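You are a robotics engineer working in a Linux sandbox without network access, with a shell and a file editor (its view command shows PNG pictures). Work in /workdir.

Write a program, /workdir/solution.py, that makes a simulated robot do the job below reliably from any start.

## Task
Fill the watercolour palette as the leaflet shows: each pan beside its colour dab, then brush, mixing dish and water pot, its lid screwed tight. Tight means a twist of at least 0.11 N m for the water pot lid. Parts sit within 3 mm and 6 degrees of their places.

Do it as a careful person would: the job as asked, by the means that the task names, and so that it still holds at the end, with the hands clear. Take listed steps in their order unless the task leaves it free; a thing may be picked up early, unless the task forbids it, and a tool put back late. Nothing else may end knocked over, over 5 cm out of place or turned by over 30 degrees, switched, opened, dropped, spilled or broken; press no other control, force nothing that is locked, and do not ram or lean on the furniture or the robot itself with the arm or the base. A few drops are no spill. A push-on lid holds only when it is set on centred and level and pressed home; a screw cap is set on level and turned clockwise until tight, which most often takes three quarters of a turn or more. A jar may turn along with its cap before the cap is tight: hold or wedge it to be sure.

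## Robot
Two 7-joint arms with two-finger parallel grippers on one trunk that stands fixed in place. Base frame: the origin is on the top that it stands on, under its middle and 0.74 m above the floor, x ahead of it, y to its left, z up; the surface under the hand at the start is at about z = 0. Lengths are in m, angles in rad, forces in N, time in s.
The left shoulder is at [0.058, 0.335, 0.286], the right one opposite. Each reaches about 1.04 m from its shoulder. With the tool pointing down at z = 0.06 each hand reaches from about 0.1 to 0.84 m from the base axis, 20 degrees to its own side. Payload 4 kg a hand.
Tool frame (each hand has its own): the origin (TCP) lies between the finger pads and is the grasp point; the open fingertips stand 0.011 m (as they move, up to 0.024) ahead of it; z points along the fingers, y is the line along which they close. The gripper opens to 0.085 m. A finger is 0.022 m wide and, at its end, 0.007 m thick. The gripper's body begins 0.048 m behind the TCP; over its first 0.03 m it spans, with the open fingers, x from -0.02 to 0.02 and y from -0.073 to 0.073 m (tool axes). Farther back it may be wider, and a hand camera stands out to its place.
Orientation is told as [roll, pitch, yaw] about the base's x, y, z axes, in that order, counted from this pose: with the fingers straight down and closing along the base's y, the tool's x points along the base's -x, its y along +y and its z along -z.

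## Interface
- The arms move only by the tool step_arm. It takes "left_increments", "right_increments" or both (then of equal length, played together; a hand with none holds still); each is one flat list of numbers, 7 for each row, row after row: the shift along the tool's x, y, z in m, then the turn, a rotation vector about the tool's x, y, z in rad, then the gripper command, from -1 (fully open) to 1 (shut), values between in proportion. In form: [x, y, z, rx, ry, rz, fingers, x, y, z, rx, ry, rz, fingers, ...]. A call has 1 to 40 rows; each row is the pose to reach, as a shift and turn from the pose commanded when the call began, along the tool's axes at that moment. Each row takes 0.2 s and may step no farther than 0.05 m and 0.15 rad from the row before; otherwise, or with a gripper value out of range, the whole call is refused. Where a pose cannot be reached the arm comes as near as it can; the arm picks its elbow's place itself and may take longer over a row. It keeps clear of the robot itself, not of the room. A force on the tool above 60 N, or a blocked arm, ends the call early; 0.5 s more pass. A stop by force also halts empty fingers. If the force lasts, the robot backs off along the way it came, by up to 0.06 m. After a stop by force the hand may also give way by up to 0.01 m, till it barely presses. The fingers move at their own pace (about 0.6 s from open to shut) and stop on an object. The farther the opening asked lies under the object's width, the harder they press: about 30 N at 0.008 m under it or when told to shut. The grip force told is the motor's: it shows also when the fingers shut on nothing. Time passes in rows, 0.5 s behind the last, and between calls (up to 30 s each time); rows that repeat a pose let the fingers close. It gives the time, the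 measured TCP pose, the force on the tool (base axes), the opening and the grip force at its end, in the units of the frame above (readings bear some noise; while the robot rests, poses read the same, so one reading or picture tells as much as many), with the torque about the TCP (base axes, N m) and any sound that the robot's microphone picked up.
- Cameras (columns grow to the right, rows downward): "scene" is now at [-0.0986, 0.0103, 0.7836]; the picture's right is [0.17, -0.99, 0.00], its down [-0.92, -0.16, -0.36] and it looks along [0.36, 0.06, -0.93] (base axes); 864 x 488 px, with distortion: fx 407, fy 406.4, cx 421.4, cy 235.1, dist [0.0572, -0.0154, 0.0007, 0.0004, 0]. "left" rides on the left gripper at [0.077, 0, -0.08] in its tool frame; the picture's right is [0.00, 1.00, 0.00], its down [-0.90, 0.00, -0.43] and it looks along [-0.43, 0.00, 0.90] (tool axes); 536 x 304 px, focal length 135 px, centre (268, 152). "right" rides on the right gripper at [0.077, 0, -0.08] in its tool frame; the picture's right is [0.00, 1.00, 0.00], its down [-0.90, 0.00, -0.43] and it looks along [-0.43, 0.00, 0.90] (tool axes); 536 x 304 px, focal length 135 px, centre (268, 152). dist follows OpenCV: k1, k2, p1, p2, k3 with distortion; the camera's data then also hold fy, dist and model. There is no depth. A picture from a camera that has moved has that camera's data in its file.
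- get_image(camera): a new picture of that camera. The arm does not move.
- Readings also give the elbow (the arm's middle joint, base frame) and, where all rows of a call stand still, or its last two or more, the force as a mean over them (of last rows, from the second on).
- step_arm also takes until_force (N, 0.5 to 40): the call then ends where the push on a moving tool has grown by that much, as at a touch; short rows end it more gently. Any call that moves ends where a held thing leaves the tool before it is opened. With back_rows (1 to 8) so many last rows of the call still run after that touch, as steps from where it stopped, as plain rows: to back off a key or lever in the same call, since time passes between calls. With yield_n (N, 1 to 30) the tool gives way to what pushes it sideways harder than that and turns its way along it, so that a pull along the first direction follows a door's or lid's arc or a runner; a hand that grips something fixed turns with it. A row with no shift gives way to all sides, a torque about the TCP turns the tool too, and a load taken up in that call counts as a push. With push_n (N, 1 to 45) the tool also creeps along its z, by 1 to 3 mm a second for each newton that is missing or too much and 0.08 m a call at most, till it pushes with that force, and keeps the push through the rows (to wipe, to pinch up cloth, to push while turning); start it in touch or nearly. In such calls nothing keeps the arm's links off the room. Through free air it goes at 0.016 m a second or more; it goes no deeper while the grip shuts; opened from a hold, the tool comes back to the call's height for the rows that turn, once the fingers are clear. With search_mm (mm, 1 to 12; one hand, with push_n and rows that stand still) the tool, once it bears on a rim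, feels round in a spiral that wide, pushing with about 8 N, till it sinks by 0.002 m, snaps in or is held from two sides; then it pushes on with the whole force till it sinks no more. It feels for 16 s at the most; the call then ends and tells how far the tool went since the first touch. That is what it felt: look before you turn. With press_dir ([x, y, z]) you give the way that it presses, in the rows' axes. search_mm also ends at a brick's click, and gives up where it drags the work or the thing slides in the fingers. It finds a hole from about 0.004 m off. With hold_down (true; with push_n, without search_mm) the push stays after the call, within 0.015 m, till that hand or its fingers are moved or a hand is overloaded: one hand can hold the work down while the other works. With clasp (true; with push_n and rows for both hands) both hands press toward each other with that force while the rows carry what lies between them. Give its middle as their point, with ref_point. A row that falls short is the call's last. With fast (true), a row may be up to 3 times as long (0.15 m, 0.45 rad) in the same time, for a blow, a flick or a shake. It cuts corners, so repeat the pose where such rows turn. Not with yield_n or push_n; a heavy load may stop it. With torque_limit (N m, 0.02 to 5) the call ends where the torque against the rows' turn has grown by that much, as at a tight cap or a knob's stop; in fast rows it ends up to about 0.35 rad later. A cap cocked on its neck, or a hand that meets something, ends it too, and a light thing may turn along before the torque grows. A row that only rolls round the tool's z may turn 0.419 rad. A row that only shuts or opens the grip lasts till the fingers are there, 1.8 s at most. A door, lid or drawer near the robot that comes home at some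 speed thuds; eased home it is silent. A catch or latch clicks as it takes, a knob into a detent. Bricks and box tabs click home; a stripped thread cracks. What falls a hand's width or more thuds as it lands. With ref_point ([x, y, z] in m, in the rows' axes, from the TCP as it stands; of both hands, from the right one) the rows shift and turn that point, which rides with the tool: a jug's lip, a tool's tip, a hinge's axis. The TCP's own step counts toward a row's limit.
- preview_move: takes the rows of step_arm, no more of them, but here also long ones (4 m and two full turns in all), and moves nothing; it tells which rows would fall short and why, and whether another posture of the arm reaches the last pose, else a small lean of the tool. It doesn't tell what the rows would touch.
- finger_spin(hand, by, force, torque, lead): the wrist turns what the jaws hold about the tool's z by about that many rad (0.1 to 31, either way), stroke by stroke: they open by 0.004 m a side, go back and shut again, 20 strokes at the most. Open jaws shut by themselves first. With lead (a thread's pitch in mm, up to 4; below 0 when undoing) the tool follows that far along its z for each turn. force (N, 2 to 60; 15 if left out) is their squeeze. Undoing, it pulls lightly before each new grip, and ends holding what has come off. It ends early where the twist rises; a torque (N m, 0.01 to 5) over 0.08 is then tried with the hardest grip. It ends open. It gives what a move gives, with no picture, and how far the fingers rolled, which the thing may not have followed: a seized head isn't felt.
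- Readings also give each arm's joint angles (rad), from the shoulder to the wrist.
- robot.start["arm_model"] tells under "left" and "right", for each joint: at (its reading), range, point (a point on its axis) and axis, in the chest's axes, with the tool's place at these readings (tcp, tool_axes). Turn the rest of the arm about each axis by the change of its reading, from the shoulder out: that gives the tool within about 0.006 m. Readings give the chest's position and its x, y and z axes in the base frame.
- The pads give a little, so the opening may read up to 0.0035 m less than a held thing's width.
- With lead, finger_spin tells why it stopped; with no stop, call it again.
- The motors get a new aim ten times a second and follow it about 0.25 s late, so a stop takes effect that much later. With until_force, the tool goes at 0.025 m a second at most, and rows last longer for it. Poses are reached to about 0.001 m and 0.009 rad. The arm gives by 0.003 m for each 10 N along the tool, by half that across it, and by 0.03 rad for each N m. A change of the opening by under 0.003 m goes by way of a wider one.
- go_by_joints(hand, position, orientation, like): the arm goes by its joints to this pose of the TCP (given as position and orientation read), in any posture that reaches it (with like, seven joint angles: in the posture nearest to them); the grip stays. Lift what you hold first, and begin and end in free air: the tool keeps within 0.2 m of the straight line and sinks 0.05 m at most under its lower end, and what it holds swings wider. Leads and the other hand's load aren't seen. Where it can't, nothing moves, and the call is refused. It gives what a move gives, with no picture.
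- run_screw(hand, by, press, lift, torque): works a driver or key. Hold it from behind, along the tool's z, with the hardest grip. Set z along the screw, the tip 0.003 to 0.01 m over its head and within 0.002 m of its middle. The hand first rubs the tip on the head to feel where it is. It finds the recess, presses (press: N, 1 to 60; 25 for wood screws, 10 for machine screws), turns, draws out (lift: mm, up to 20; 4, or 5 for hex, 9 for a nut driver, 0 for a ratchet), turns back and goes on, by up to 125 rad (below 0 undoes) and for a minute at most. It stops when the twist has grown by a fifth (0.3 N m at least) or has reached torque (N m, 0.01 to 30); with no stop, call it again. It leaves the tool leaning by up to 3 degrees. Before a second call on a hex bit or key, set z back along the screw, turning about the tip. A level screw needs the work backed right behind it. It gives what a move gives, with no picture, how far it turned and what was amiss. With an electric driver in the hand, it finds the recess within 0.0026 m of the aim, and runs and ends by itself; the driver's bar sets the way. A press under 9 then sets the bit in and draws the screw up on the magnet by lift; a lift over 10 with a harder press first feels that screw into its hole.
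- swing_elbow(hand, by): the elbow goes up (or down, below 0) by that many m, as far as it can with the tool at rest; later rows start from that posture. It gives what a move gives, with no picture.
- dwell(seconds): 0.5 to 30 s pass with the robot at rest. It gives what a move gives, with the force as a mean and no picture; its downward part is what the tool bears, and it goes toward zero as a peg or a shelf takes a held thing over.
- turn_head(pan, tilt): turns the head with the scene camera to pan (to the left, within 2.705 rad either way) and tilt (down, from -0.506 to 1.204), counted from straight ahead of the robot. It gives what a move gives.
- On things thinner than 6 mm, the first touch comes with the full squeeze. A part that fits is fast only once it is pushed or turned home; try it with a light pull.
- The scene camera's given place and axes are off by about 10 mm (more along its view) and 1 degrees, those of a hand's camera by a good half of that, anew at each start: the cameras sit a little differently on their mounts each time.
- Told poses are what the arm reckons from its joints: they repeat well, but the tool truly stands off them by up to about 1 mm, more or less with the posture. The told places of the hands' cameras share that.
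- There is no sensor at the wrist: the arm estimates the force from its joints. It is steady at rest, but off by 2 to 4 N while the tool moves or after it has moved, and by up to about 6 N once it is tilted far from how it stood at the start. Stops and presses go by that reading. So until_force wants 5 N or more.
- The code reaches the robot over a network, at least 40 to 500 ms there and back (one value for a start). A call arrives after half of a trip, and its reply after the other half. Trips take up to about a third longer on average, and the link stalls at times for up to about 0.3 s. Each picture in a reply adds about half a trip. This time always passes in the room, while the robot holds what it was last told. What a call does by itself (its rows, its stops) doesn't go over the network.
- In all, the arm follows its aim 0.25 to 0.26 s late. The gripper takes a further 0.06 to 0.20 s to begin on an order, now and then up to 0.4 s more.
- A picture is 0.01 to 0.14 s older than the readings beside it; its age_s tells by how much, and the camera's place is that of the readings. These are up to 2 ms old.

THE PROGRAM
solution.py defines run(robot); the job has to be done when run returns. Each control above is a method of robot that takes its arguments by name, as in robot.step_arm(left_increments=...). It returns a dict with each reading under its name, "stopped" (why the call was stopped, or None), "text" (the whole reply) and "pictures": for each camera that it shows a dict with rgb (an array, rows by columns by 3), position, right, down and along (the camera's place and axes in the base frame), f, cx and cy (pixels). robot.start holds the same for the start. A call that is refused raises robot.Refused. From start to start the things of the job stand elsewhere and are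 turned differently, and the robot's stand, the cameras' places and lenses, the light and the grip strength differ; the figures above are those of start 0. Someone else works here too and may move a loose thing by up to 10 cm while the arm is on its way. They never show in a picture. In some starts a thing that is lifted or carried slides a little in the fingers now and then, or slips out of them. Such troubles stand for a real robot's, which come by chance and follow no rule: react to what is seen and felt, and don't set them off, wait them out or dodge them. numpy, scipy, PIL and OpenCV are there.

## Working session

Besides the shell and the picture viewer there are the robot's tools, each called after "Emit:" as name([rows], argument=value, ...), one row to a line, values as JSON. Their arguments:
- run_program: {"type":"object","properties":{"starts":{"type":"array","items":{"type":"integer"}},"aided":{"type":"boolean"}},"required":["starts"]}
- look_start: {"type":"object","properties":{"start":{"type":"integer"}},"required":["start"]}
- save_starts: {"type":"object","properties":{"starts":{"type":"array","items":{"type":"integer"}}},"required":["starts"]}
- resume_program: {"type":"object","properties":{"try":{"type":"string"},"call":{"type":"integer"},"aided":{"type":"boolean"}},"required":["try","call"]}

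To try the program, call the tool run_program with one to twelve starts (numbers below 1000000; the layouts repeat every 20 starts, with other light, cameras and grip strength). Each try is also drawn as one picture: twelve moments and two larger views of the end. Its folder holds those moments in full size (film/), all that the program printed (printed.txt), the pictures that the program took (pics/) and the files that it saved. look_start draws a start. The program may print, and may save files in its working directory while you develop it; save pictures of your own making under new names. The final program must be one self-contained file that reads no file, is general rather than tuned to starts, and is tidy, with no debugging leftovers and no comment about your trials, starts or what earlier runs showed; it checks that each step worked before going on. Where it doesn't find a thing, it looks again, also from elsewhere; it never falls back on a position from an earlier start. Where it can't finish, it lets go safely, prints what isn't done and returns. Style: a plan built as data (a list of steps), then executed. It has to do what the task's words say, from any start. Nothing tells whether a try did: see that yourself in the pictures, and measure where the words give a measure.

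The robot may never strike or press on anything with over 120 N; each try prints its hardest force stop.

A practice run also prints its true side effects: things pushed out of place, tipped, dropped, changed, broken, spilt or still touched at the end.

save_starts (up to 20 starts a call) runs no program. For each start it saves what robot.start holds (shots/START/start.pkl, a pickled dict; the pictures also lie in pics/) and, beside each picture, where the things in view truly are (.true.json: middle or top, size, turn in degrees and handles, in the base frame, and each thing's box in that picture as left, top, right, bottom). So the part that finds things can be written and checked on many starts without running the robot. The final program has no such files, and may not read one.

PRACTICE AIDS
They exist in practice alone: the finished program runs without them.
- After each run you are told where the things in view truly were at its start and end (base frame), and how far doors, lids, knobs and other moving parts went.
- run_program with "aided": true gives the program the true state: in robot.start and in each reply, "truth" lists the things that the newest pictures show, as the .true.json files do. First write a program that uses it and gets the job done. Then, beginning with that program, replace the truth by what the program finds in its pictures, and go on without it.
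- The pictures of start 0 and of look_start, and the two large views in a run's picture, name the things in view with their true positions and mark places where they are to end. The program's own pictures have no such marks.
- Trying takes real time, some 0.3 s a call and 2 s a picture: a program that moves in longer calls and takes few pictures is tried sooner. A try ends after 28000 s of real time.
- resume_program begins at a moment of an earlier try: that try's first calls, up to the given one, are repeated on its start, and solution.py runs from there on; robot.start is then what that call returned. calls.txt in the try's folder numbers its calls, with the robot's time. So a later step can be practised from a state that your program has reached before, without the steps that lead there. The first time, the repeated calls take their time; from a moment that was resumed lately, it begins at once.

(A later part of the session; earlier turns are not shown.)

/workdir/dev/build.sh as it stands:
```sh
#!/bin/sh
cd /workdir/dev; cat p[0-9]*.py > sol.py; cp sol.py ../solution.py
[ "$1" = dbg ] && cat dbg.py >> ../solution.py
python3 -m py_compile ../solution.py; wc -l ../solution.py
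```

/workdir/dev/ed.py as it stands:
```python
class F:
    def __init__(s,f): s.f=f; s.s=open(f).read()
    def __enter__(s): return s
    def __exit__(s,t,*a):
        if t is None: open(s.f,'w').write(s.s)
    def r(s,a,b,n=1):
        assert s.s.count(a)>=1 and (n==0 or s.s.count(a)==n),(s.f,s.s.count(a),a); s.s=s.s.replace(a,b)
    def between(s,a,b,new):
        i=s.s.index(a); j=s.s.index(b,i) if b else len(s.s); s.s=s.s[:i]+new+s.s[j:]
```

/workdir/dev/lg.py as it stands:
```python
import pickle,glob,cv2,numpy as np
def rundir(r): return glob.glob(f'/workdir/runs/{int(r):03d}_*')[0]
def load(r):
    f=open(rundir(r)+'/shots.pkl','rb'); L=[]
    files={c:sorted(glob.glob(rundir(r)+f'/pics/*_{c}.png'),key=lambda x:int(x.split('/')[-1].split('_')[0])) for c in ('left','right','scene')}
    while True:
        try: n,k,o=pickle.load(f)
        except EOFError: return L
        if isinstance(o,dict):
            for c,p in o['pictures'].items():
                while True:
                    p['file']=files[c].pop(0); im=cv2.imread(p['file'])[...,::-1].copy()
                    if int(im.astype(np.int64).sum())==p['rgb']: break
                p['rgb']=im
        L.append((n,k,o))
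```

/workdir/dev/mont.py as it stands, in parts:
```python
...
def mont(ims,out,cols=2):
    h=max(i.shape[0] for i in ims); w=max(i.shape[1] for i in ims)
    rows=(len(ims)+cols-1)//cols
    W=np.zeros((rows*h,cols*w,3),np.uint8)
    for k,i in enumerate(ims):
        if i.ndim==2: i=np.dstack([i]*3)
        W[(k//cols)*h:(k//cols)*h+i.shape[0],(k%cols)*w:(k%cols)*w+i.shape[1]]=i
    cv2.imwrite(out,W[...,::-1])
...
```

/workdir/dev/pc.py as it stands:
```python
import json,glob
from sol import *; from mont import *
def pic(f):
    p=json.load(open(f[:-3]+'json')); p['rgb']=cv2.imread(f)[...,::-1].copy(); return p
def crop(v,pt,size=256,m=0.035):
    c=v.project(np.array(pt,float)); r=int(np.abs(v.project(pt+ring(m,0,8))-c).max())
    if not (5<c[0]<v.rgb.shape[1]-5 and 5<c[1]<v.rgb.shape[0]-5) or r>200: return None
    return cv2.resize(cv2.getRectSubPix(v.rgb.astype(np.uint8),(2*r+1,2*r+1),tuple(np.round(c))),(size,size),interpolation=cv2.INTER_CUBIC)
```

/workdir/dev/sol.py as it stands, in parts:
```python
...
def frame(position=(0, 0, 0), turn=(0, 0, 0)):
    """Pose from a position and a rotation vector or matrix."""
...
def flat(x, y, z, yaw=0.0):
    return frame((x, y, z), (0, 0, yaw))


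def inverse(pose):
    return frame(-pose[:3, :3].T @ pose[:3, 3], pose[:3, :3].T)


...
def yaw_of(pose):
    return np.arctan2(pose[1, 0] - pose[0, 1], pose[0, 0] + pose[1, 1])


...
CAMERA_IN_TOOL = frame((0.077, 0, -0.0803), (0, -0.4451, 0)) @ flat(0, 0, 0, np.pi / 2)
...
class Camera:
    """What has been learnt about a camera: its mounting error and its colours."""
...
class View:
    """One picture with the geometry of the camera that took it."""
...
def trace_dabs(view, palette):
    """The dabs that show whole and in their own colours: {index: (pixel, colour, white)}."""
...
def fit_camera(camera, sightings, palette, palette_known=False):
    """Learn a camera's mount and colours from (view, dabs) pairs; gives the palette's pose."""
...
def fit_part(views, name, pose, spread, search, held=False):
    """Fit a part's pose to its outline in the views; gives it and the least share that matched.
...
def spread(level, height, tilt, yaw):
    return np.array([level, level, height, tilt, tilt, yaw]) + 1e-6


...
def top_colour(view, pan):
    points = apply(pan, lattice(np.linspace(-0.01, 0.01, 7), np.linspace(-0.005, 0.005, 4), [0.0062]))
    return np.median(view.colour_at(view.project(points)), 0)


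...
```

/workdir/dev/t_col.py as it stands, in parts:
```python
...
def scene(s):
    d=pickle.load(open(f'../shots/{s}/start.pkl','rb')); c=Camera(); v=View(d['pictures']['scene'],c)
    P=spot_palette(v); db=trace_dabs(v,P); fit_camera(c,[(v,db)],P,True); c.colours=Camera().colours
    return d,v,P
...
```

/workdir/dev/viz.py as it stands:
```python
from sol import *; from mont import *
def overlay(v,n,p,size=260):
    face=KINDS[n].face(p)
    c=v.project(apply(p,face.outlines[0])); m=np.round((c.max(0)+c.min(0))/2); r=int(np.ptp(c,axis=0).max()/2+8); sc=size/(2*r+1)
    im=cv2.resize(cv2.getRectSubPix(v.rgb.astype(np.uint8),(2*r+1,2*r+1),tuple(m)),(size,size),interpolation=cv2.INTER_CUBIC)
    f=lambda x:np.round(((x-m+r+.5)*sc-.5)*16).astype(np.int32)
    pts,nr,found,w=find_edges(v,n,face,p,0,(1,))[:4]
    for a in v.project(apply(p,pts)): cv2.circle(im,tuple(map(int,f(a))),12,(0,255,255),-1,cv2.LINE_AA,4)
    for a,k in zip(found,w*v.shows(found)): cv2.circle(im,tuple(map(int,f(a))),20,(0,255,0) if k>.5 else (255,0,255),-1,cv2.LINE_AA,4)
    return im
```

```bash
cd /workdir && for s in 2 3 4 14; do echo "== $s"; cut -c1-330 runs/009_start$s/printed.txt | head -12; done; ls shots | head -50; ls runs/009_start5/pics | head; cat runs/009_start5/pics/$(ls runs/009_start5/pics | grep json | sed -n 10p) | head -c 600
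```

```text
== 2
  [6 16s] camera [ 1.8  2.9 -3.6] [ 3.3 -1.3  5. ] [212.1 205.  199. ] palette [296.  92.   0.] y0 t0.0 [11] misfit 0.04
  [17 45s] camera [-1.   5.5  1.1] [-2.   4.1 -1.8] [216.6 219.2 217.1] palette [310.3  86.7   0. ] y0 t0.0 [8, 12, 10, 12, 12] misfit 0.10
  [30 76s] camera [-4.3 -0.1 -1.1] [ 2.6 -6.3 -1.9] [244.6 250.4 243.5] palette [309.9  86.9   0. ] y0 t0.0 [10, 12, 8, 12, 9] misfit 0.13
  [34 86s] camera [ 4.8 -3.8  2.8] [10.3  0.9  5.4] [211.4 203.5 197.2] palette [309.9  86.9   0. ] y0 t0.0 [12] misfit 0.05
  [34 86s] stock 5.5 purple(280,388)1.4 pink(343,338)1.6 teal(380,292)1.9 blue(130,-277)1.9 pot(380,-166)2.1 orange(197,325)2.2 dish(354,-319)2.3 lid(292,-234)2.4 red(271,-177)2.5 brush(425,-238)3.1 brown(133,-128)3.1 black(586,396)3.1 yellow(425,320)3.1 green(459,271)3.2 ochre(250,317)3.3 MISSING []
  [34 86s] plan orange right w19 lean1/0 play14 c1.0/2.4  0.6s
  [40 116s] measure orange [196.9 326.3   5.2] y-88 t0.4 c0.15  | err [-0.1  0.3 -0.8] y0 true t0
  [40 116s] measure ochre [253.5 318.4  11.5] y12 t1.2 c0.00  | err [ 0.5  0.4 -0.5] y1 true t0
  [40 116s] plan orange right w19 lean0/0 play14 c1.0/1.9  0.3s
  [46 129s] held orange [ 0.5 -0.1  0.1] [0.1 0.7 0.4] m0.89 prior | err [0.3 0.5 0.6] y0 true t1
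  [46 129s] load orange | err [0.6 0.5 0.3] y0 true t1
  [48 132s] lower True [-0.3 -0.1  0.6] palette [310.5  87.    0. ] y0 t0.0
== 3
  [6 16s] camera [4.2 0.2 1.3] [ 0.4 -3.9 -5.3] [229.6 216.3 199.2] palette [308.  34.   0.] y-0 t0.0 [12] misfit 0.06
  [17 43s] camera [ 5.7 -1.   9.9] [-4.3  0.4 -5.7] [220.3 207.4 191.6] palette [310.8  35.9   0. ] y-0 t0.0 [7, 11, 11, 12, 10] misfit 0.23
  [30 75s] camera [1.  1.8 8.6] [ 5.  -7.7 10.5] [194.9 188.3 179.8] palette [309.9  37.    0. ] y-0 t0.0 [7, 11, 8, 12, 9] misfit 0.30
  [34 84s] camera [ 2.2 -0.8  2.3] [ 1.1 -5.2 -3.9] [229.  217.  200.5] palette [309.9  37.    0. ] y-0 t0.0 [12] misfit 0.05
  [34 84s] stock 5.5 purple(229,319)1.5 lid(356,-252)1.7 dish(312,-336)1.8 green(449,184)1.9 blue(260,-355)1.9 teal(367,238)2.1 orange(286,196)2.4 pink(330,295)2.4 brown(256,-280)2.5 red(142,-154)2.5 pot(345,-196)3.0 black(604,286)3.1 ochre(276,249)3.2 yellow(526,283)3.5 brush(422,-289)4.0 MISSING []
  [34 84s] plan orange right w19 lean1/0 play14 c0.6/1.3  0.3s
  [39 104s] measure orange [286.7 195.9  11.5] y52 t1.7 c0.07  | err [ 0.7 -0.1 -0.5] y0 true t0
  [39 104s] plan orange right w19 lean0/0 play14 c0.6/0.8  0.1s
  [45 114s] held orange [ 0.2 -0.   0.1] [-0.2  0.8 -0.2] m0.87 prior | err [ 1.  -0.3 -0. ] y0 true t1
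  [45 114s] load orange | err [ 1.1 -0.3 -0.1] y0 true t1
  [47 118s] lower True [-0.3  0.8  0.7] palette [311.1  36.    0. ] y-0 t0.0
  [53 125s] measure orange [342.3  71.3  24.5] y-180 t0.8 c0.08  | err [ 1.3 -0.7  0.5] y0 true t0
== 4
  [6 15s] camera [-0.4 -6.6 17. ] [-6.4 -1.6 -2.3] [244.9 248.4 246.1] palette [274.  92.   0.] y-0 t0.0 [12] misfit 0.07
  [17 41s] camera [-4.7 -1.6 -4.9] [ 3.7 -2.7  7.4] [242.5 245.7 249.5] palette [259.4  86.1   0. ] y0 t0.0 [8, 11, 10, 12, 11] misfit 0.11
  [30 68s] camera [ 3.8 -4.7  2.1] [ 7.5  4.2 -2.2] [219.7 216.3 204.1] palette [260.2  86.3   0. ] y-0 t0.0 [10, 12, 10, 12, 11] misfit 0.09
  [34 76s] camera [ 2.3 -0.3  9.4] [-13.8   2.1  -3.3] [245.2 249.4 245.8] palette [260.2  86.3   0. ] y-0 t0.0 [12] misfit 0.05
  [34 76s] stock 5.5 grey(281,374)1.3 teal(303,231)1.3 green(359,253)1.5 dish(302,-308)1.8 blue(150,-286)2.0 lid(285,-236)2.3 pink(339,325)2.4 pot(313,-141)2.5 brown(79,-162)2.8 black(522,263)2.9 ochre(228,342)3.0 yellow(426,274)3.5 brush(369,-249)3.5 orange(100,219)3.9 red(215,-204)5.3 MISSING ['purple']
  [34 76s] plan orange right w30 lean15/15 play14 c0.9/2.6 STAGE 1.9s
  [41 103s] measure orange [ 98.7 219.    5.5] y88 t3.2 c0.07  | err [-0.3 -1.  -0.5] y-0 true t0
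  [41 103s] plan orange right w30 lean15/15 play14 c1.0/1.9 STAGE 2.1s
put orange: the hand fell short
  [42 108s] plan orange right w30 lean15/15 play14 c1.0/2.0 STAGE 2.1s
put orange: the hand fell short
  [43 111s] plan orange right w30 lean15/15 play14 c1.0/2.0 STAGE 1.9s
== 14
  [6 16s] camera [-0.9  2.6 -3.2] [ 0.7 -0.7 17.9] [204.8 194.1 172.5] palette [298.  74.   0.] y-2 t0.0 [11] misfit 0.03
  [17 44s] camera [-5.6 -1.6 -6.7] [ 3.5 -0.2  2.9] [196.5 181.4 155.9] palette [311.3  86.4   0. ] y0 t0.0 [8, 11, 10, 12, 12] misfit 0.11
  [20 56s] POSTURE left [2.777, -0.726, 1.785, 2.246, 0.916, 0.962, 0.885]
  [21 58s] POSTURE left [3.002, -0.829, 1.883, 2.126, 0.993, 0.993, 0.93]
  [23 62s] POSTURE left [2.916, -0.698, 2.103, 2.089, 0.831, 0.845, 0.253]
survey : the hand fell short
  [29 73s] camera [-0.9  2.6 -3.3] [ 0.7 -0.7 17.9] [204.2 193.2 173. ] palette [298.  74.   0.] y-2 t0.0 [11] misfit 0.04
  [40 100s] camera [-5.5 -2.  -6.6] [ 1.8 -0.6  2.9] [204.9 188.1 163.6] palette [311.3  86.3   0. ] y0 t0.0 [9, 11, 10, 12, 12] misfit 0.10
  [46 120s] POSTURE left [2.801, -1.011, 1.702, 2.087, 1.115, 1.206, -0.051]
  [48 124s] POSTURE left [2.616, -0.962, 1.765, 2.262, 0.925, 0.773, -0.894]
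survey : the hand fell short
  [54 135s] camera [-1.3  3.7 -2.7] [ 1.9 -0.4 18.7] [204.4 193.6 172.9] palette [298.  74.   0.] y-2 t0.0 [12] misfit 0.03
0
1
10
11
12
13
14
15
16
17
18
19
2
3
4
5
6
7
8
9
000_left.json
000_left.png
000_right.json
000_right.png
000_scene.json
000_scene.png
008_scene.json
008_scene.png
012_right.json
012_right.png
{"position": [0.2872, 0.1096, 0.1679], "right": [-0.4737, 0.8129, 0.3389], "down": [0.853, 0.3278, 0.4062], "along": [0.2192, 0.4814, -0.8486], "f": 135.3, "cx": 268.0, "cy": 152.0, "age_s": 0.114}
```

```bash
cd /workdir/dev && cat > old.py <<'E'
import re
from pc import *
from viz import overlay
def views_of(run):
    d=glob.glob('/workdir/runs/'+run)[0]
    F=sorted(glob.glob(d+'/pics/*.png'),key=lambda x:int(x.split('/')[-1].split('_')[0]))[3:]
    C=[int(l.split()[0]) for l in open(d+'/calls.txt') if 'get_image' in l]
    cams={}
    L=[l for l in open(d+'/printed.txt') if '] camera' in l]
    for name,l in (('right',L[1]),('left',L[2]),('scene',L[3])):
        g=[np.array(x.split(),float) for x in re.findall(r'\[([-0-9. ]+)\]',l)]
        cams[name]=Camera(frame(g[0]/1000,g[1]/1000),g[2]); pal=flat(*g[3]/1000,0)
    V={}
    for f,c in zip(F,C):
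        n=f.split('_')[-1][:-4]; p=pic(f); v=View(p,cams[n])
        if n!='scene': v=View(p,cams[n],v.told@inverse(CAMERA_IN_TOOL),0.045)
        v.name=n; V[c]=v
    for n in ('right','left'):
        S=[(v,trace_dabs(v,pal)) for c,v in V.items() if v.name==n and c<31]
        pal=fit_camera(cams[n],S,pal)
    cams['scene'].colours=cams['left'].colours
    return V,pal
E
python3 - <<'E'
from old import *
V,pal=views_of('009_start5')
print(list(V)[:40])
ims=[]
for c,pt in ((39,(.21,.25,.006)),(44,(.21,.25,.006)),(88,(.182,.211,.006)),(186,(.141,-.081,.006))):
    cs=[k for k in V if k<=c][-2:]
    for k in cs: ims.append(crop(V[k],np.array(pt),300))
mont(ims,'/tmp/a.png',4)
E
```

```text
[6, 9, 11, 13, 15, 17, 22, 24, 26, 28, 30, 34, 37, 39, 41, 44, 49, 51, 55, 60, 64, 67, 69, 72, 75, 86, 88, 96, 98, 103, 105, 107, 110, 113, 116, 133, 135, 147, 149, 155]
```

View /tmp/a.png

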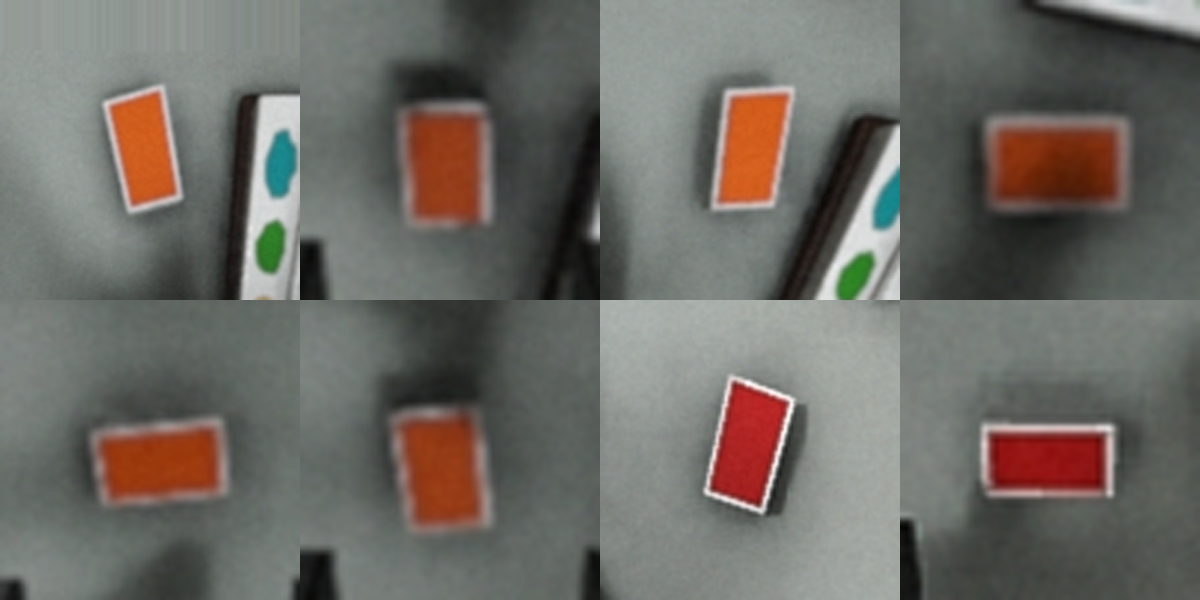

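```bash
cd /workdir/dev && python3 - <<'E'
from old import *
np.set_printoptions(precision=2,suppress=True,linewidth=200)
V,pal=views_of('009_start5')
ims=[]
for c,n,p in ((39,'orange',flat(.21,.25,.006,np.radians(-78))),(44,'orange',flat(.21,.25,.006,np.radians(-78))),(88,'orange',flat(.182,.211,.006,np.radians(-85))),(186,'red',flat(.141,-.081,.006,np.radians(-136)))):
    vs=[V[k] for k in V if k<=c][-2:]
    q,m=fit_part(vs,n,p,spread(.005,.006,0,.2),5)
    print(c,q[:3,3]*1000,m)
    for v in vs:
        ims.append(overlay(v,n,q,300))
        r,m=fit_part([v],n,p,spread(.005,0,0,.2),5); print('   ',r[:3,3]*1000,np.degrees(yaw_of(r)),m, v.camera.colours[n], top_colour(v,r))
mont(ims,'/tmp/a.png',4)
E
```

```text
39 [208.32 248.36   4.43] 0.41705152800138046
    [208.21 247.96   6.  ] -77.55636831563955 0.8026318363304819 [0.98 0.42 0.11] [1.23 0.55 0.18]
    [208.93 248.12   6.  ] -79.69495966421923 0.5989645550217677 [0.98 0.42 0.11] [0.88 0.36 0.15]
44 [208.89 248.8    4.32] 0.50944465890708
    [208.32 248.44   6.  ] -77.66622296828506 0.8013978026214594 [0.98 0.42 0.11] [1.25 0.55 0.17]
    [208.8  248.84   6.  ] -77.43551998357592 0.7201273784660049 [0.98 0.42 0.11] [0.68 0.24 0.07]
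88 [180.73 208.54   4.87] 0.7243174219426328
    [180.95 208.71   6.  ] -84.53180428989228 0.654595266563799 [0.98 0.42 0.11] [0.91 0.34 0.09]
    [181.   208.62   6.  ] -84.96454158109144 0.6311425351971782 [0.98 0.42 0.11] [0.87 0.35 0.13]
186 [141.52 -81.03   4.81] 0.5132187598263013
    [141.67 -80.76   6.  ] -136.7652960651519 0.458290315181048 [0.78 0.1  0.1 ] [1.07 0.22 0.22]
    [141.81 -80.97   6.  ] -135.10989454294636 0.764777130170547 [0.78 0.1  0.1 ] [0.89 0.13 0.12]
```

View /tmp/a.png

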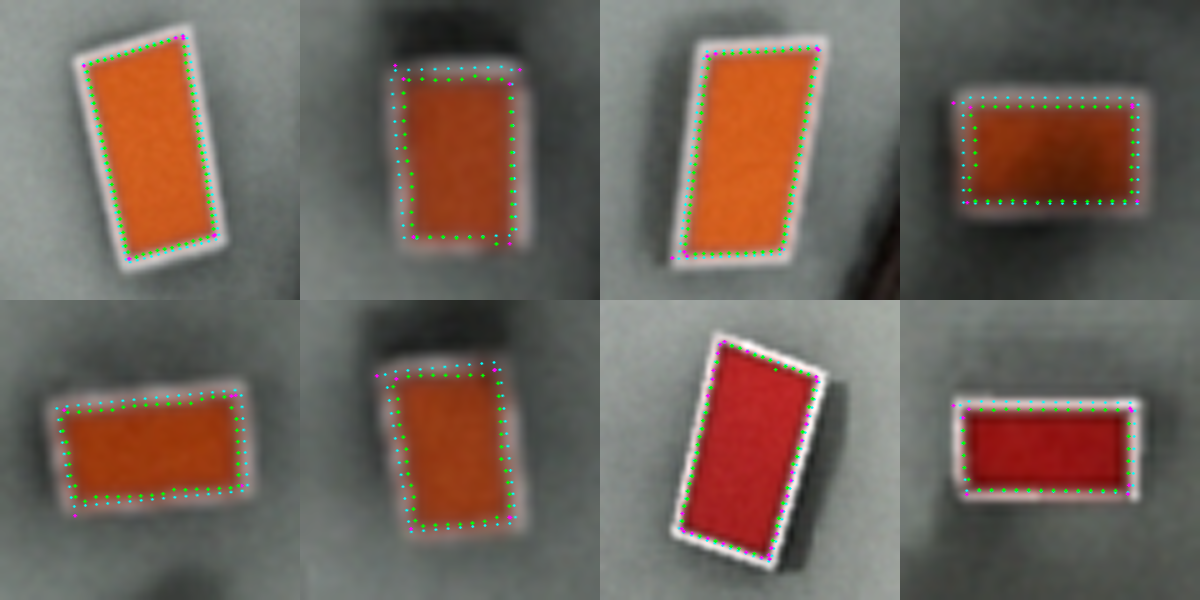

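```bash
cd /workdir/dev && python3 - <<'E'
import pickle,json,glob
s=pickle.load(open('../shots/0/start.pkl','rb'))
m=s['arm_model']['left']
print(m if not isinstance(m,dict) else {k:v for k,v in m.items()})
S=set()
for i in range(20):
    for t in (lambda t:t['things'] if isinstance(t,dict) else t)(json.load(open(glob.glob(f'../shots/{i}/pics/*scene.true.json')[0]))):
        if 'pan' in t['name'] and not t.get('tilt'): S.add((t['name'],tuple(t['size'])))
print(S)
from ed import F
with F('dbg.py') as f:
    f.r("not getattr(r, 'fake', 0)","not type(r).__name__.startswith('Fake')")
E
./build.sh dbg; echo "
ATTEMPTS=2; PLAN=PLAN[:2]" >> ../solution.py
```

```text
{'at': [-0.38589, 0.41975, -0.89745, 1.3844, 0.32533, 1.49051, 2.64679], 'range': [[-3.05433, 3.05433], [-2.19911, 2.19911], [-3.05433, 3.05433], [0.03491, 2.53073], [-3.05433, 3.05433], [-2.04204, 2.04204], [-3.05433, 3.05433]], 'point': [[0.06, 0.33, -0.1283], [0.058, 0.335, 0.0], [0.135, 0.3732, 0.1922], [0.2117, 0.4, 0.3863], [0.3919, 0.2961, 0.3716], [0.4848, 0.2459, 0.3631], [0.4847, 0.2457, 0.1956]], 'axis': [[0.0, 0.0, -1.0], [-0.3764, 0.9265, 0.0], [0.3775, 0.1534, 0.9132], [0.4268, 0.8464, -0.3186], [0.8775, -0.4727, -0.0804], [0.4742, 0.8804, 0.0], [-0.0002, 0.0001, -1.0]], 'slides': [False, False, False, False, False, False, False], 'tcp': [0.4846, 0.2458, 0.0536], 'tool_axes': [[-1.0, -0.0007, 0.0002], [-0.0007, 1.0, 0.0001], [-0.0002, 0.0001, -1.0]]}
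{('paint pan', (0.019, 0.03, 0.013))}
1764 ../solution.py
```

Emit:
run_program(starts=[4,14], aided=true)

```text
start 4: the program ran to its end; ended at 106 s after 44 calls; force stops 0; side effects: none; picture: runs/010_start4/film.png
truly, at the start (base frame, m): paint pan middle [0.426, 0.277, 0.006], turned 114.0 degrees; paint pan middle [0.099, 0.22, 0.006], turned -2.0 degrees; paint pan middle [0.216, -0.205, 0.012], turned 24.0 degrees; paint pan middle [0.339, 0.325, 0.012], turned -35.0 degrees; paint pan middle [0.173, 0.421, 0.012], turned -63.0 degrees; paint pan middle [0.15, -0.286, 0.01], turned 140.0 degrees; paint pan middle [0.303, 0.231, 0.012], turned -164.0 degrees; paint pan middle [0.358, 0.253, 0.012], turned -99.0 degrees; paint pan middle [0.228, 0.346, 0.012], turned 134.0 degrees; paint pan middle [0.078, -0.163, 0.006], turned -123.0 degrees; paint pan middle [0.282, 0.376, 0.012], turned -96.0 degrees; paint pan middle [0.416, 0.366, 0.009], turned 65.0 degrees; pocket brush middle [0.365, -0.247, 0.018], turned -88.0 degrees; square water pot middle [0.312, -0.141, 0.024], turned 171.0 degrees; mixing dish middle [0.304, -0.311, 0.014], turned -4.0 degrees; water pot lid middle [0.285, -0.237, 0.012], turned -88.0 degrees
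truly, at the end (base frame, m): paint pan middle [0.426, 0.277, 0.006], turned 114.0 degrees; paint pan middle [0.099, 0.22, 0.006], turned -2.0 degrees; paint pan middle [0.216, -0.205, 0.012], turned 24.0 degrees; paint pan middle [0.339, 0.325, 0.012], turned -35.0 degrees; paint pan middle [0.173, 0.421, 0.012], turned -63.0 degrees; paint pan middle [0.15, -0.286, 0.01], turned 140.0 degrees; paint pan middle [0.303, 0.231, 0.012], turned -164.0 degrees; paint pan middle [0.358, 0.253, 0.012], turned -99.0 degrees; paint pan middle [0.228, 0.346, 0.012], turned 134.0 degrees; paint pan middle [0.078, -0.163, 0.006], turned -123.0 degrees; pocket brush middle [0.365, -0.247, 0.018], turned -88.0 degrees; square water pot middle [0.312, -0.141, 0.024], turned 171.0 degrees; mixing dish middle [0.304, -0.311, 0.014], turned -4.0 degrees; water pot lid middle [0.285, -0.237, 0.012], turned -88.0 degrees; paint parts board middle [0.28, 0.325, 0.005], turned -90.0 degrees; watercolour palette middle [0.26, 0.05, 0.016], turned -90.0 degrees
  [6 15s] camera [-0.4 -6.6 17. ] [-6.4 -1.6 -2.3] [244.8 248.5 245.9] palette [274.  92.   0.] y-0 t0.0 [12] misfit 0.07
  [17 40s] camera [-4.4 -1.7 -5.1] [ 3.5 -5.   8.9] [241.3 244.9 249.2] palette [259.5  86.    0. ] y-0 t0.0 [8, 11, 10, 12, 11] misfit 0.09
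  [30 66s] camera [ 3.8 -4.4  2. ] [ 9.2  4.  -1.4] [218.1 216.  204.6] palette [260.3  86.3   0. ] y-0 t0.0 [10, 12, 10, 12, 11] misfit 0.12
  [34 74s] camera [ 2.3 -0.3  9.4] [-13.7   2.2  -2.8] [245.5 249.6 245.7] palette [260.3  86.3   0. ] y-0 t0.0 [12] misfit 0.05
  [34 74s] stock 5.5 grey(281,374)1.2 blue(150,-285)1.4 teal(303,231)1.5 green(359,252)1.5 pink(339,325)1.9 dish(302,-309)2.0 lid(285,-236)2.3 pot(312,-141)2.6 brown(79,-162)2.8 brush(369,-249)3.4 yellow(427,276)3.6 orange(100,219)3.9 ochre(227,345)4.0 black(420,367)4.1 red(216,-204)4.9 MISSING ['purple']
  [34 74s] plan orange right w30 lean15/15 play14 c0.9/2.6 STAGE 1.5s
  [41 99s] measure orange [ 99.2 218.9   6.2] y88 t4.7 c0.13  | err [ 0.2 -1.1  0.2] y0 true t0
  [41 99s] plan orange right w30 lean15/15 play14 c1.0/1.9 STAGE 1.3s
put orange: the hand fell short
  [42 103s] plan orange right w30 lean15/15 play14 c1.0/2.0 STAGE 1.3s
put orange: the hand fell short
Not done: put orange
calls 44 sim 106.1 real 134 cpu 17

start 14: the program ran to its end; ended at 137 s after 54 calls; force stops 0; side effects: none; picture: runs/010_start14/film.png
truly, at the start (base frame, m): paint pan middle [0.507, 0.322, 0.006], turned -105.0 degrees; paint pan middle [0.245, 0.238, 0.012], turned -167.0 degrees; paint pan middle [0.196, -0.123, 0.006], turned -3.0 degrees; paint pan middle [0.356, 0.328, 0.012], turned -167.0 degrees; paint pan middle [0.268, 0.43, 0.012], turned 108.0 degrees; paint pan middle [0.349, -0.406, 0.006], turned 156.0 degrees; paint pan middle [0.356, 0.255, 0.012], turned 64.0 degrees; paint pan middle [0.433, 0.222, 0.012], turned -119.0 degrees; paint pan middle [0.195, 0.287, 0.01], turned 170.0 degrees; paint pan middle [0.17, -0.281, 0.006], turned -68.0 degrees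; paint pan middle [0.345, 0.383, 0.012], turned -1.0 degrees; paint pan middle [0.385, 0.386, 0.012], turned -68.0 degrees; pocket brush middle [0.462, -0.219, 0.018], turned -86.0 degrees; square water pot middle [0.41, -0.118, 0.024], turned -52.0 degrees; mixing dish middle [0.387, -0.287, 0.014], turned -86.0 degrees; water pot lid middle [0.409, -0.198, 0.012], turned -114.0 degrees
truly, at the end (base frame, m): paint pan middle [0.507, 0.322, 0.006], turned -105.0 degrees; paint pan middle [0.245, 0.238, 0.012], turned -167.0 degrees; paint pan middle [0.196, -0.123, 0.006], turned -3.0 degrees; paint pan middle [0.356, 0.328, 0.012], turned -167.0 degrees; paint pan middle [0.268, 0.43, 0.012], turned 108.0 degrees; paint pan middle [0.349, -0.406, 0.006], turned 156.0 degrees; paint pan middle [0.356, 0.255, 0.012], turned 64.0 degrees; paint pan middle [0.433, 0.222, 0.012], turned -119.0 degrees; paint pan middle [0.195, 0.287, 0.01], turned 170.0 degrees; paint pan middle [0.17, -0.281, 0.006], turned -68.0 degrees; paint pan middle [0.345, 0.383, 0.012], turned -1.0 degrees; paint pan middle [0.385, 0.386, 0.012], turned -68.0 degrees; pocket brush middle [0.462, -0.219, 0.018], turned -86.0 degrees; square water pot middle [0.41, -0.118, 0.024], turned -52.0 degrees; mixing dish middle [0.387, -0.287, 0.014], turned -86.0 degrees; water pot lid middle [0.409, -0.198, 0.012], turned -114.0 degrees
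  [6 16s] camera [ 5.6  2.4 -2.5] [  3.1  -4.3 -13.6] [206.3 190.9 170.7] palette [298.  72.   0.] y-0 t0.0 [11] misfit 0.07
  [17 42s] camera [-5.5 -1.7 -6.7] [ 2.9 -1.2  3.3] [197.7 183.3 158.6] palette [311.3  86.4   0. ] y-0 t0.0 [8, 11, 10, 12, 12] misfit 0.13
  [20 56s] POSTURE left [2.766, -0.73, 1.778, 2.246, 0.915, 0.962, 0.892]
  [21 58s] POSTURE left [2.997, -0.827, 1.88, 2.131, 0.995, 0.99, 0.927]
  [23 61s] POSTURE left [2.916, -0.698, 2.1, 2.089, 0.836, 0.848, 0.246]
  [25 66s] POSTURE left [2.761, -0.658, 2.164, 2.258, 0.38, 0.518, -0.295]
survey : the hand fell short
  [31 77s] camera [ 5.3  1.7 -1.8] [  2.3  -4.1 -14.4] [205.6 193.1 172.5] palette [298.  72.   0.] y-0 t0.0 [11] misfit 0.06
  [42 104s] camera [-5.2 -2.1 -6.6] [ 1.4 -2.   2.8] [200.1 183.4 158.9] palette [311.3  86.4   0. ] y-0 t0.0 [9, 11, 10, 12, 12] misfit 0.14
  [50 127s] POSTURE left [2.609, -0.995, 1.728, 2.262, 0.958, 0.812, -0.932]
survey : the hand fell short
Not done: survey; put orange
calls 54 sim 137.3 real 159 cpu 8
```

```bash
cd /workdir/dev && ls -la ../runs/010_start4 && sed -i "s|^def rundir.*|def rundir(r): return glob.glob(f'/workdir/runs/{r}')[0]|" lg.py && python3 - <<'E'
from lg import *
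L=load('010_start4')
for i in (38,40,42,43): 
    o=L[i][2]; print(i,L[i][0],o['right_position'],o['right_orientation'],o['right_joint angles'],o['right_elbow'],o['left_elbow'])
print([k for k in L[42][2]]); print(L[42][2]['text'][:700])
L=load('010_start14')
for i in range(0,28):
    o=L[i][2]
    if 'left_increments' in L[i][1] or i==0: print(i,o['left_position'],o['left_orientation'],o['left_joint angles'],o['left_elbow'])
print(L[25][2]['text'][:500])
E
```

```text
total 1736
drwxr-xr-x  4 agent agent    4096 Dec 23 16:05 .
drwxr-xr-x 18 agent agent    4096 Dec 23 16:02 ..
-rw-r--r--  1 agent agent     844 Jan  1  1970 calls.txt
drwxr-xr-x  2 agent agent    4096 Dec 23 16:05 film
-rw-r--r--  1 agent agent 1482245 Jan  1  1970 film.png
drwxr-xr-x  2 agent agent    4096 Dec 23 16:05 pics
-rw-r--r--  1 agent agent    1268 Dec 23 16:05 printed.txt
-rw-r--r--  1 agent agent  186597 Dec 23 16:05 shots.pkl
-rw-r--r--  1 agent agent   81430 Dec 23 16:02 solution.py
38 step_arm [0.0996, 0.1077, 0.3406] [0.002, -0.002, -1.566] [1.443, 0.309, -0.051, 1.379, 0.017, 1.454, 0.082] [0.0812, -0.2039, 0.687] [0.0809, 0.3649, 0.7051]
40 step_arm [0.1026, 0.2193, 0.0722] [0.002, -0.267, 3.082] [1.45, 0.841, 0.19, 1.412, -0.483, 1.009, -1.094] [0.1031, -0.0179, 0.565] [0.081, 0.366, 0.705]
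42 step_arm [0.102, 0.2192, 0.2465] [-0.001, -0.265, 3.082] [1.461, 0.646, 0.22, 1.182, -0.396, 1.401, -1.258] [0.0939, -0.0782, 0.621] [0.081, 0.366, 0.705]
43 step_arm [0.1021, 0.2192, 0.2457] [0.0, -0.267, 3.082] [1.459, 0.648, 0.218, 1.18, -0.396, 1.403, -1.257] [0.094, -0.0769, 0.621] [0.081, 0.366, 0.705]
['stopped', 'text', 't', 'left_position', 'left_orientation', 'left_force', 'left_torque', 'left_finger_gap', 'left_grip_force', 'left_joint angles', 'left_elbow', 'right_position', 'right_orientation', 'right_force', 'right_torque', 'right_finger_gap', 'right_grip_force', 'right_joint angles', 'right_elbow', 'right hand out of reach, approached as far as the arm can', "right joints allow a turn about the tool's z of", 'chest position', 'chest axes', 'head pan, tilt', 'truth', 'pictures']
t: 102.8
left_position: [0.2198, 0.6195, 0.2705]
left_orientation: [-0.002, 0.0, 2.62]
left_force: [0.2, 0.3, -0.2]
left_torque: [-0.06, -0.07, -0.15]
left_finger_gap: 0.0504
left_grip_force: 0.1
left_joint angles: [-0.909, 0.094, 0.176, 1.885, -0.019, 1.162, 1.616]
left_elbow: [0.081, 0.366, 0.705]
right_position: [0.102, 0.2192, 0.2465]
right_orientation: [-0.001, -0.265, 3.082]
right_force: [0.0, -0.3, -0.5]
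right_torque: [0.23, 0.1, -0.07]
right_finger_gap: 0.0524
right_grip_force: 0.0
right_joint angles: [1.461, 0.646, 0.22, 1.182, -0.396, 1.401, -1.258]
right_elbow: [0.0939, -0.0782, 0.621]
right hand out of reach, approached as far as the arm can: row 5 (row 5: the arm would meet the 
0 [0.4602, 0.2891, 0.2564] [0.0, 0.0, 0.0] [2.342, -0.899, 1.405, 1.733, 0.883, 1.599, 2.14] [0.2939, 0.556, 0.5521]
1 [0.2802, 0.5367, 0.2662] [-0.002, 0.002, 1.941] [1.159, -0.642, 1.292, 1.986, 0.623, 1.396, 1.143] [-0.0301, 0.5611, 0.6259]
2 [0.2193, 0.6196, 0.2704] [0.0, 0.002, 2.613] [0.909, -0.592, 1.428, 1.908, 0.597, 1.368, 0.885] [-0.072, 0.5171, 0.639]
20 [0.3166, 0.1586, 0.1179] [0.003, 0.004, 0.686] [2.766, -0.73, 1.778, 2.246, 0.915, 0.962, 0.892] [0.321, 0.4192, 0.6041]
21 [0.3286, 0.0971, 0.0977] [0.0, 0.0, 0.525] [2.997, -0.827, 1.88, 2.131, 0.995, 0.99, 0.927] [0.3641, 0.3599, 0.5751]
23 [0.3772, 0.1425, 0.0977] [-0.002, -0.002, 1.571] [2.916, -0.698, 2.1, 2.089, 0.836, 0.848, 0.246] [0.3229, 0.3749, 0.612]
25 [0.3074, 0.1213, 0.0933] [0.347, 0.003, 2.616] [2.761, -0.658, 2.164, 2.258, 0.38, 0.518, -0.295] [0.3011, 0.41, 0.6222]
27 [0.2766, 0.0478, 0.0969] [0.105, -0.033, 2.963] [3.06, -1.011, 1.665, 2.176, 1.127, 1.084, -1.803] [0.413, 0.3471, 0.515]
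t: 65.5
left_position: [0.3074, 0.1213, 0.0933]
left_orientation: [0.347, 0.003, 2.616]
left_force: [0.4, 1.0, 2.9]
left_mean force: [-0.08, 0.65, 2.81]
left_torque: [-0.14, -0.02, 0.06]
left_finger_gap: 0.0505
left_grip_force: 0.0
left_joint angles: [2.761, -0.658, 2.164, 2.258, 0.38, 0.518, -0.295]
left_elbow: [0.3011, 0.41, 0.6222]
right_position: [0.22, -0.6196, 0.2699]
right_orientation: [0.0, -0.004, -2.618]
right_force: [-0.8, -1.2, -0.4]
right_mean force: [-0.92, -1.11, -0.47]
right_torq
```

```bash
cd /workdir/dev && python3 - <<'E'
from lg import *
L=load('010_start4')
print(L[42][2]['text'][640:1200]); print(L[42][2]["right joints allow a turn about the tool's z of"])
L=load('010_start14')
print(L[27][2]['text'][600:1200])
for i in range(20):
    s=pickle.load(open(f'../shots/{i}/start.pkl','rb'))
    print(i,s['left_position'],s['left_joint angles'],s['right_position'],s['right_joint angles'])
m=s['arm_model']['right']; print(m)
E
```

```text
as far as the arm can: row 5 (row 5: the arm would meet the other arm; short by 0.018 m and 0.0 rad)
right joints allow a turn about the tool's z of: [2.094, 0.0]
chest position: [0.0, -0.0001, 0.2859]
chest axes: [[1.0, 0.0, 0.0], [0.0, 1.0, 0.0], [0.0, 0.0, 1.0]]
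head pan, tilt: [0.0, 1.148]
[2.094, 0.0]
nger_gap: 0.0502
right_grip_force: 0.0
right_joint angles: [-0.424, 0.106, 0.717, 1.897, -0.072, 1.166, 1.689]
right_elbow: [0.1021, -0.356, 0.704]
left joints allow a turn about the tool's z of: [4.887, -1.222]
chest position: [0.0001, -0.0001, 0.2858]
chest axes: [[1.0, 0.0, 0.0], [0.0, 1.0, 0.0], [0.0, 0.0, 1.0]]
head pan, tilt: [0.002, 1.15]
0 [0.4847, 0.246, 0.3392] [-0.386, 0.419, -0.897, 1.384, 0.325, 1.491, 2.648] [0.4492, -0.097, 0.2983] [0.182, 0.412, -0.538, 1.428, 0.211, 1.36, 2.416]
1 [0.4344, 0.1523, 0.3129] [-0.021, 0.323, -0.639, 1.518, 0.195, 1.363, 2.508] [0.4665, -0.2795, 0.2892] [-0.707, 0.667, -1.454, 1.583, 0.663, 1.489, 2.361]
2 [0.4626, 0.2851, 0.3107] [-0.665, 0.468, -1.182, 1.545, 0.435, 1.422, 2.597] [0.444, -0.1197, 0.2497] [0.126, 0.414, -0.539, 1.592, 0.223, 1.197, 2.433]
3 [0.4344, 0.1501, 0.3144] [0.054, 0.307, -0.534, 1.515, 0.157, 1.363, 2.539] [0.4317, -0.1587, 0.2724] [-0.117, 0.368, -0.759, 1.63, 0.265, 1.25, 2.45]
4 [0.4014, 0.2246, 0.3036] [-0.698, 0.52, -1.511, 1.7, 0.525, 1.429, 2.257] [0.3689, -0.0733, 0.3412] [0.51, 0.229, -0.234, 1.494, 0.052, 1.426, 2.398]
5 [0.4828, 0.4727, 0.2572] [0.127, 0.412, 0.667, 1.58, -0.264, 1.243, -2.559] [0.4572, -0.043, 0.2511] [0.449, 0.496, -0.281, 1.408, 0.14, 1.26, 2.403]
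6 [0.5154, 0.5004, 0.3218] [0.11, 0.492, 0.801, 1.286, -0.347, 1.503, -2.489] [0.4587, -0.031, 0.2465] [0.538, 0.506, -0.168, 1.393, 0.086, 1.251, 2.431]
7 [0.4382, 0.1394, 0.3496] [0.105, 0.309, -0.506, 1.395, 0.148, 1.477, 2.534] [0.4893, -0.238, 0.3048] [-0.473, 0.546, -1.136, 1.454, 0.496, 1.45, 2.477]
8 [0.4957, 0.2959, 0.3332] [-0.621, 0.546, -1.199, 1.388, 0.506, 1.539, 2.601] [0.4465, -0.1096, 0.3253] [0.187, 0.368, -0.489, 1.391, 0.171, 1.424, 2.47]
9 [0.4791, 0.4041, 0.3262] [0.251, 0.302, 0.593, 1.48, -0.168, 1.412, -2.794] [0.3747, -0.0365, 0.3318] [0.675, 0.291, -0.099, 1.433, 0.03, 1.417, 2.367]
10 [0.4763, 0.2616, 0.2634] [-0.166, 0.349, -0.45, 1.616, 0.159, 1.213, 2.826] [0.4335, -0.1558, 0.2616] [-0.045, 0.363, -0.66, 1.649, 0.234, 1.21, 2.478]
11 [0.5023, 0.375, 0.3412] [0.497, 0.4, 0.925, 1.384, -0.318, 1.511, -2.733] [0.5354, -0.09, 0.2642] [0.171, 0.628, -0.564, 1.208, 0.328, 1.389, 2.438]
12 [0.5403, 0.0524, 0.2865] [0.342, 0.646, -0.375, 1.052, 0.223, 1.48, 2.473] [0.4637, -0.4167, 0.25] [0.646, 0.564, 1.347, 1.716, -0.567, 1.328, -2.327]
13 [0.3678, 0.0802, 0.3344] [0.428, 0.225, -0.319, 1.525, 0.07, 1.403, 2.389] [0.374, -0.2672, 0.3166] [2.107, -0.572, 1.3, 1.817, 0.55, 1.506, 2.246]
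14 [0.4602, 0.2891, 0.2564] [2.342, -0.899, 1.405, 1.733, 0.883, 1.599, 2.14] [0.4504, -0.0939, 0.3021] [0.202, 0.412, -0.517, 1.41, 0.204, 1.372, 2.417]
15 [0.4661, 0.4842, 0.3144] [0.194, 0.36, 0.81, 1.489, -0.262, 1.403, -2.515] [0.3753, 0.0287, 0.3465] [0.84, 0.4, -0.012, 1.227, 0.005, 1.515, 2.292]
16 [0.4456, 0.1132, 0.2528] [0.134, 0.424, -0.55, 1.571, 0.23, 1.213, 2.417] [0.4971, -0.2199, 0.3056] [-0.401, 0.56, -1.101, 1.412, 0.497, 1.464, 2.456]
17 [0.4299, 0.1625, 0.2988] [-0.059, 0.314, -0.649, 1.58, 0.194, 1.312, 2.524] [0.4731, -0.2673, 0.2742] [-0.654, 0.688, -1.417, 1.592, 0.682, 1.456, 2.33]
18 [0.4354, 0.1485, 0.2606] [-0.044, 0.384, -0.689, 1.634, 0.257, 1.216, 2.442] [0.4553, -0.2968, 0.2664] [-0.778, 0.723, -1.524, 1.674, 0.728, 1.463, 2.316]
19 [0.4759, 0.2627, 0.264] [-0.583, 0.574, -1.194, 1.604, 0.546, 1.34, 2.457] [0.4433, -0.1222, 0.2898] [0.07, 0.389, -0.618, 1.508, 0.229, 1.318, 2.431]
{'at': [0.06981, 0.38886, -0.61732, 1.50796, 0.22899, 1.31772, 2.43194], 'range': [[-3.05433, 3.05433], [-2.19911, 2.19911], [-3.05433, 3.05433], [0.03491, 2.53073], [-3.05433, 3.05433], [-2.04204, 2.04204], [-3.05433, 3.05433]], 'point': [[0.06, -0.33, -0.1283], [0.0604, -0.3354, 0.0], [0.1404, -0.3362, 0.1947], [0.2162, -0.3256, 0.3908], [0.3655, -0.1893, 0.34], [0.4432, -0.1224, 0.3134], [0.4432, -0.1223, 0.146]], 'axis': [[0.0, 0.0, 1.0], [-0.0698, 0.9976, 0.0], [-0.3782, -0.0265, -0.9254], [-0.5912, 0.7761, 0.2194], [-0.7347, -0.6305, 0.2505], [-0.6513, 0.7588, -0.0003], [-0.0002, 0.0003, 1.0]], 'slides': [False, False, False, False, False, False, False], 'tcp': [0.4432, -0.1223, 0.0039], 'tool_axes': [[-1.0, 0.0003, -0.0002], [0.0003, 1.0, -0.0003], [0.0002, -0.0003, -1.0]]}
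```

```bash
cd /workdir && grep -v stock runs/009_start3/printed.txt | sed -n 11,20p | cut -c1-200; grep -v stock runs/009_start2/printed.txt | grep -n grey | head -8| cut -c1-200; grep -v stock runs/009_start5/printed.txt | grep -n "red" | head -12| cut -c1-200
```

```text
  [53 125s] measure orange [342.3  71.3  24.5] y-180 t0.8 c0.08  | err [ 1.3 -0.7  0.5] y0 true t0
  [53 125s] plan yellow left w19 lean20/0 play14 c0.3/1.0 STAGE 1.5s
  [59 142s] measure yellow [532.4 284.2   5.7] y118 t10.3 c0.23  | err [ 0.4  1.2 -0.3] y1 true t0
  [59 142s] plan yellow left w30 lean10/0 play14 c0.8/1.4  0.1s
  [59 142s] plan yellow left w30 lean10/0 play14 c0.8/1.4  0.1s
  [63 150s] measure yellow NONE at [532.4 284.2   5.7] y118 t10.3| err [ 0.4  1.2 -0.3] y1 true t0
put yellow: it is not where it was thought to be
  [77 184s] measure yellow NONE at [ 531.3 -178.     9.7] y150 t90.1| err [275.3 103.   -2.3] y-2 true t0
put yellow: it is not where it was thought to be
  [97 232s] measure yellow [279.3   5.7  35.2] y-89 t88.5 c0.44 white | err [-61.7 -66.3  11.2] y1 true t0
13:  [54 140s] measure grey [341.9  74.9  20.7] y-1 t4.8 c0.37  | err [  0.9 -47.1  -3.3] y-0 true t0
26:  [83 193s] measure grey [340.4  52.   22.8] y4 t40.9 c0.19  | err [ -0.6 -70.   -1.2] y5 true t0
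34:  [101 228s] measure grey [341.1  38.4  32.3] y0 t34.7 c0.27  | err [  0.1 -59.6   8.3] y-1 true t0
37:  [105 238s] measure grey [329.9 393.5  10.6] y-4 t3.8 c0.15  | err [ 0.9  0.5 -1.4] y-0 true t0
48:  [135 296s] measure grey [329.1 393.3  10.7] y-5 t6.5 c0.15  | err [ 0.1  0.3 -1.3] y-1 true t0
106:  [318 627s] plan grey left w19 lean0/0 play14 c0.6/1.3  0.1s
107:  [322 634s] measure grey [328.1 394.4   9.1] y-3 t7.0 c0.13  | err [-0.9  1.4 -2.9] y1 true t0
109:put grey: it is not where it was thought to be
20:  [94 233s] STOP stopped in row 7 (right hand): the held thing left the tool; the commanded pose is now the measured one ['heard: thud']
21:put orange: stopped in row 7 (right hand): the held thing left the tool; the commanded pose is now the measured one
44:  [182 395s] plan red left w30 lean2/0 play14 c0.8/1.8  0.3s
45:  [186 404s] measure red [141.9 -81.2   5.5] y-136 t7.5 c0.48  | err [ 0.9 -0.2 -0.5] y-0 true t0
47:  [186 404s] plan red left w30 lean0/0 play14 c0.8/1.5  0.3s
48:  [192 416s] held red [ 0.9 -0.1  0.1] [-0.1  1.9 -0.1] m0.67 prior | err [-0.2  0.3 -0.3] y-0 true t0
49:  [192 416s] load red | err [-0.2 -0.2 -0.7] y-0 true t0
51:  [200 426s] measure red NONE at [341.2 198.4  24. ] y0 t0.0| err [ 0.2 -0.6  0. ] y0 true t0
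52:put red: it is not where it was thought to be
53:  [219 472s] measure red [341.   63.4  26.2] y-180 t100.6 c0.43 white | err [   0.  -135.6    2.2] y0 true t0
54:put red: there is no room to grip it
55:  [223 480s] measure red [349.4  73.   33. ] y-2 t97.1 c0.37 white | err [   8.4 -126.     9. ] y-2 true t0
```

```bash
cd /workdir/dev && grep -v stock ../runs/009_start2/printed.txt | sed -n 106,110p | cut -c1-200; python3 - <<'E'
from old import *
ims=[]
for run,items in (('009_start3',((59,(.532,.283,.012)),(63,(.532,.283,.012)))),('009_start2',((54,(.341,.075,.025)),(83,(.341,.052,.025)),(322,(.329,.393,.018)))),('009_start5',((200,(.341,.199,.03)),))):
  V,pal=views_of(run)
  for c,pt in items:
    for k in [k for k in V if k<=c][-2:]: ims.append(crop(V[k],np.array(pt),300,0.045))
mont(ims,'/tmp/a.png',4)
E
```

```text
  [318 627s] plan grey left w19 lean0/0 play14 c0.6/1.3  0.1s
  [322 634s] measure grey [328.1 394.4   9.1] y-3 t7.0 c0.13  | err [-0.9  1.4 -2.9] y1 true t0
  [322 634s] measure black [328.4 394.   10.4] y-5 t12.4 c0.05  | err [-0.6  1.  -1.6] y-1 true t0
put grey: it is not where it was thought to be
  [322 634s] plan grey left w30 lean14/15 play14 c1.0/1.7 STAGE 0.4s
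```

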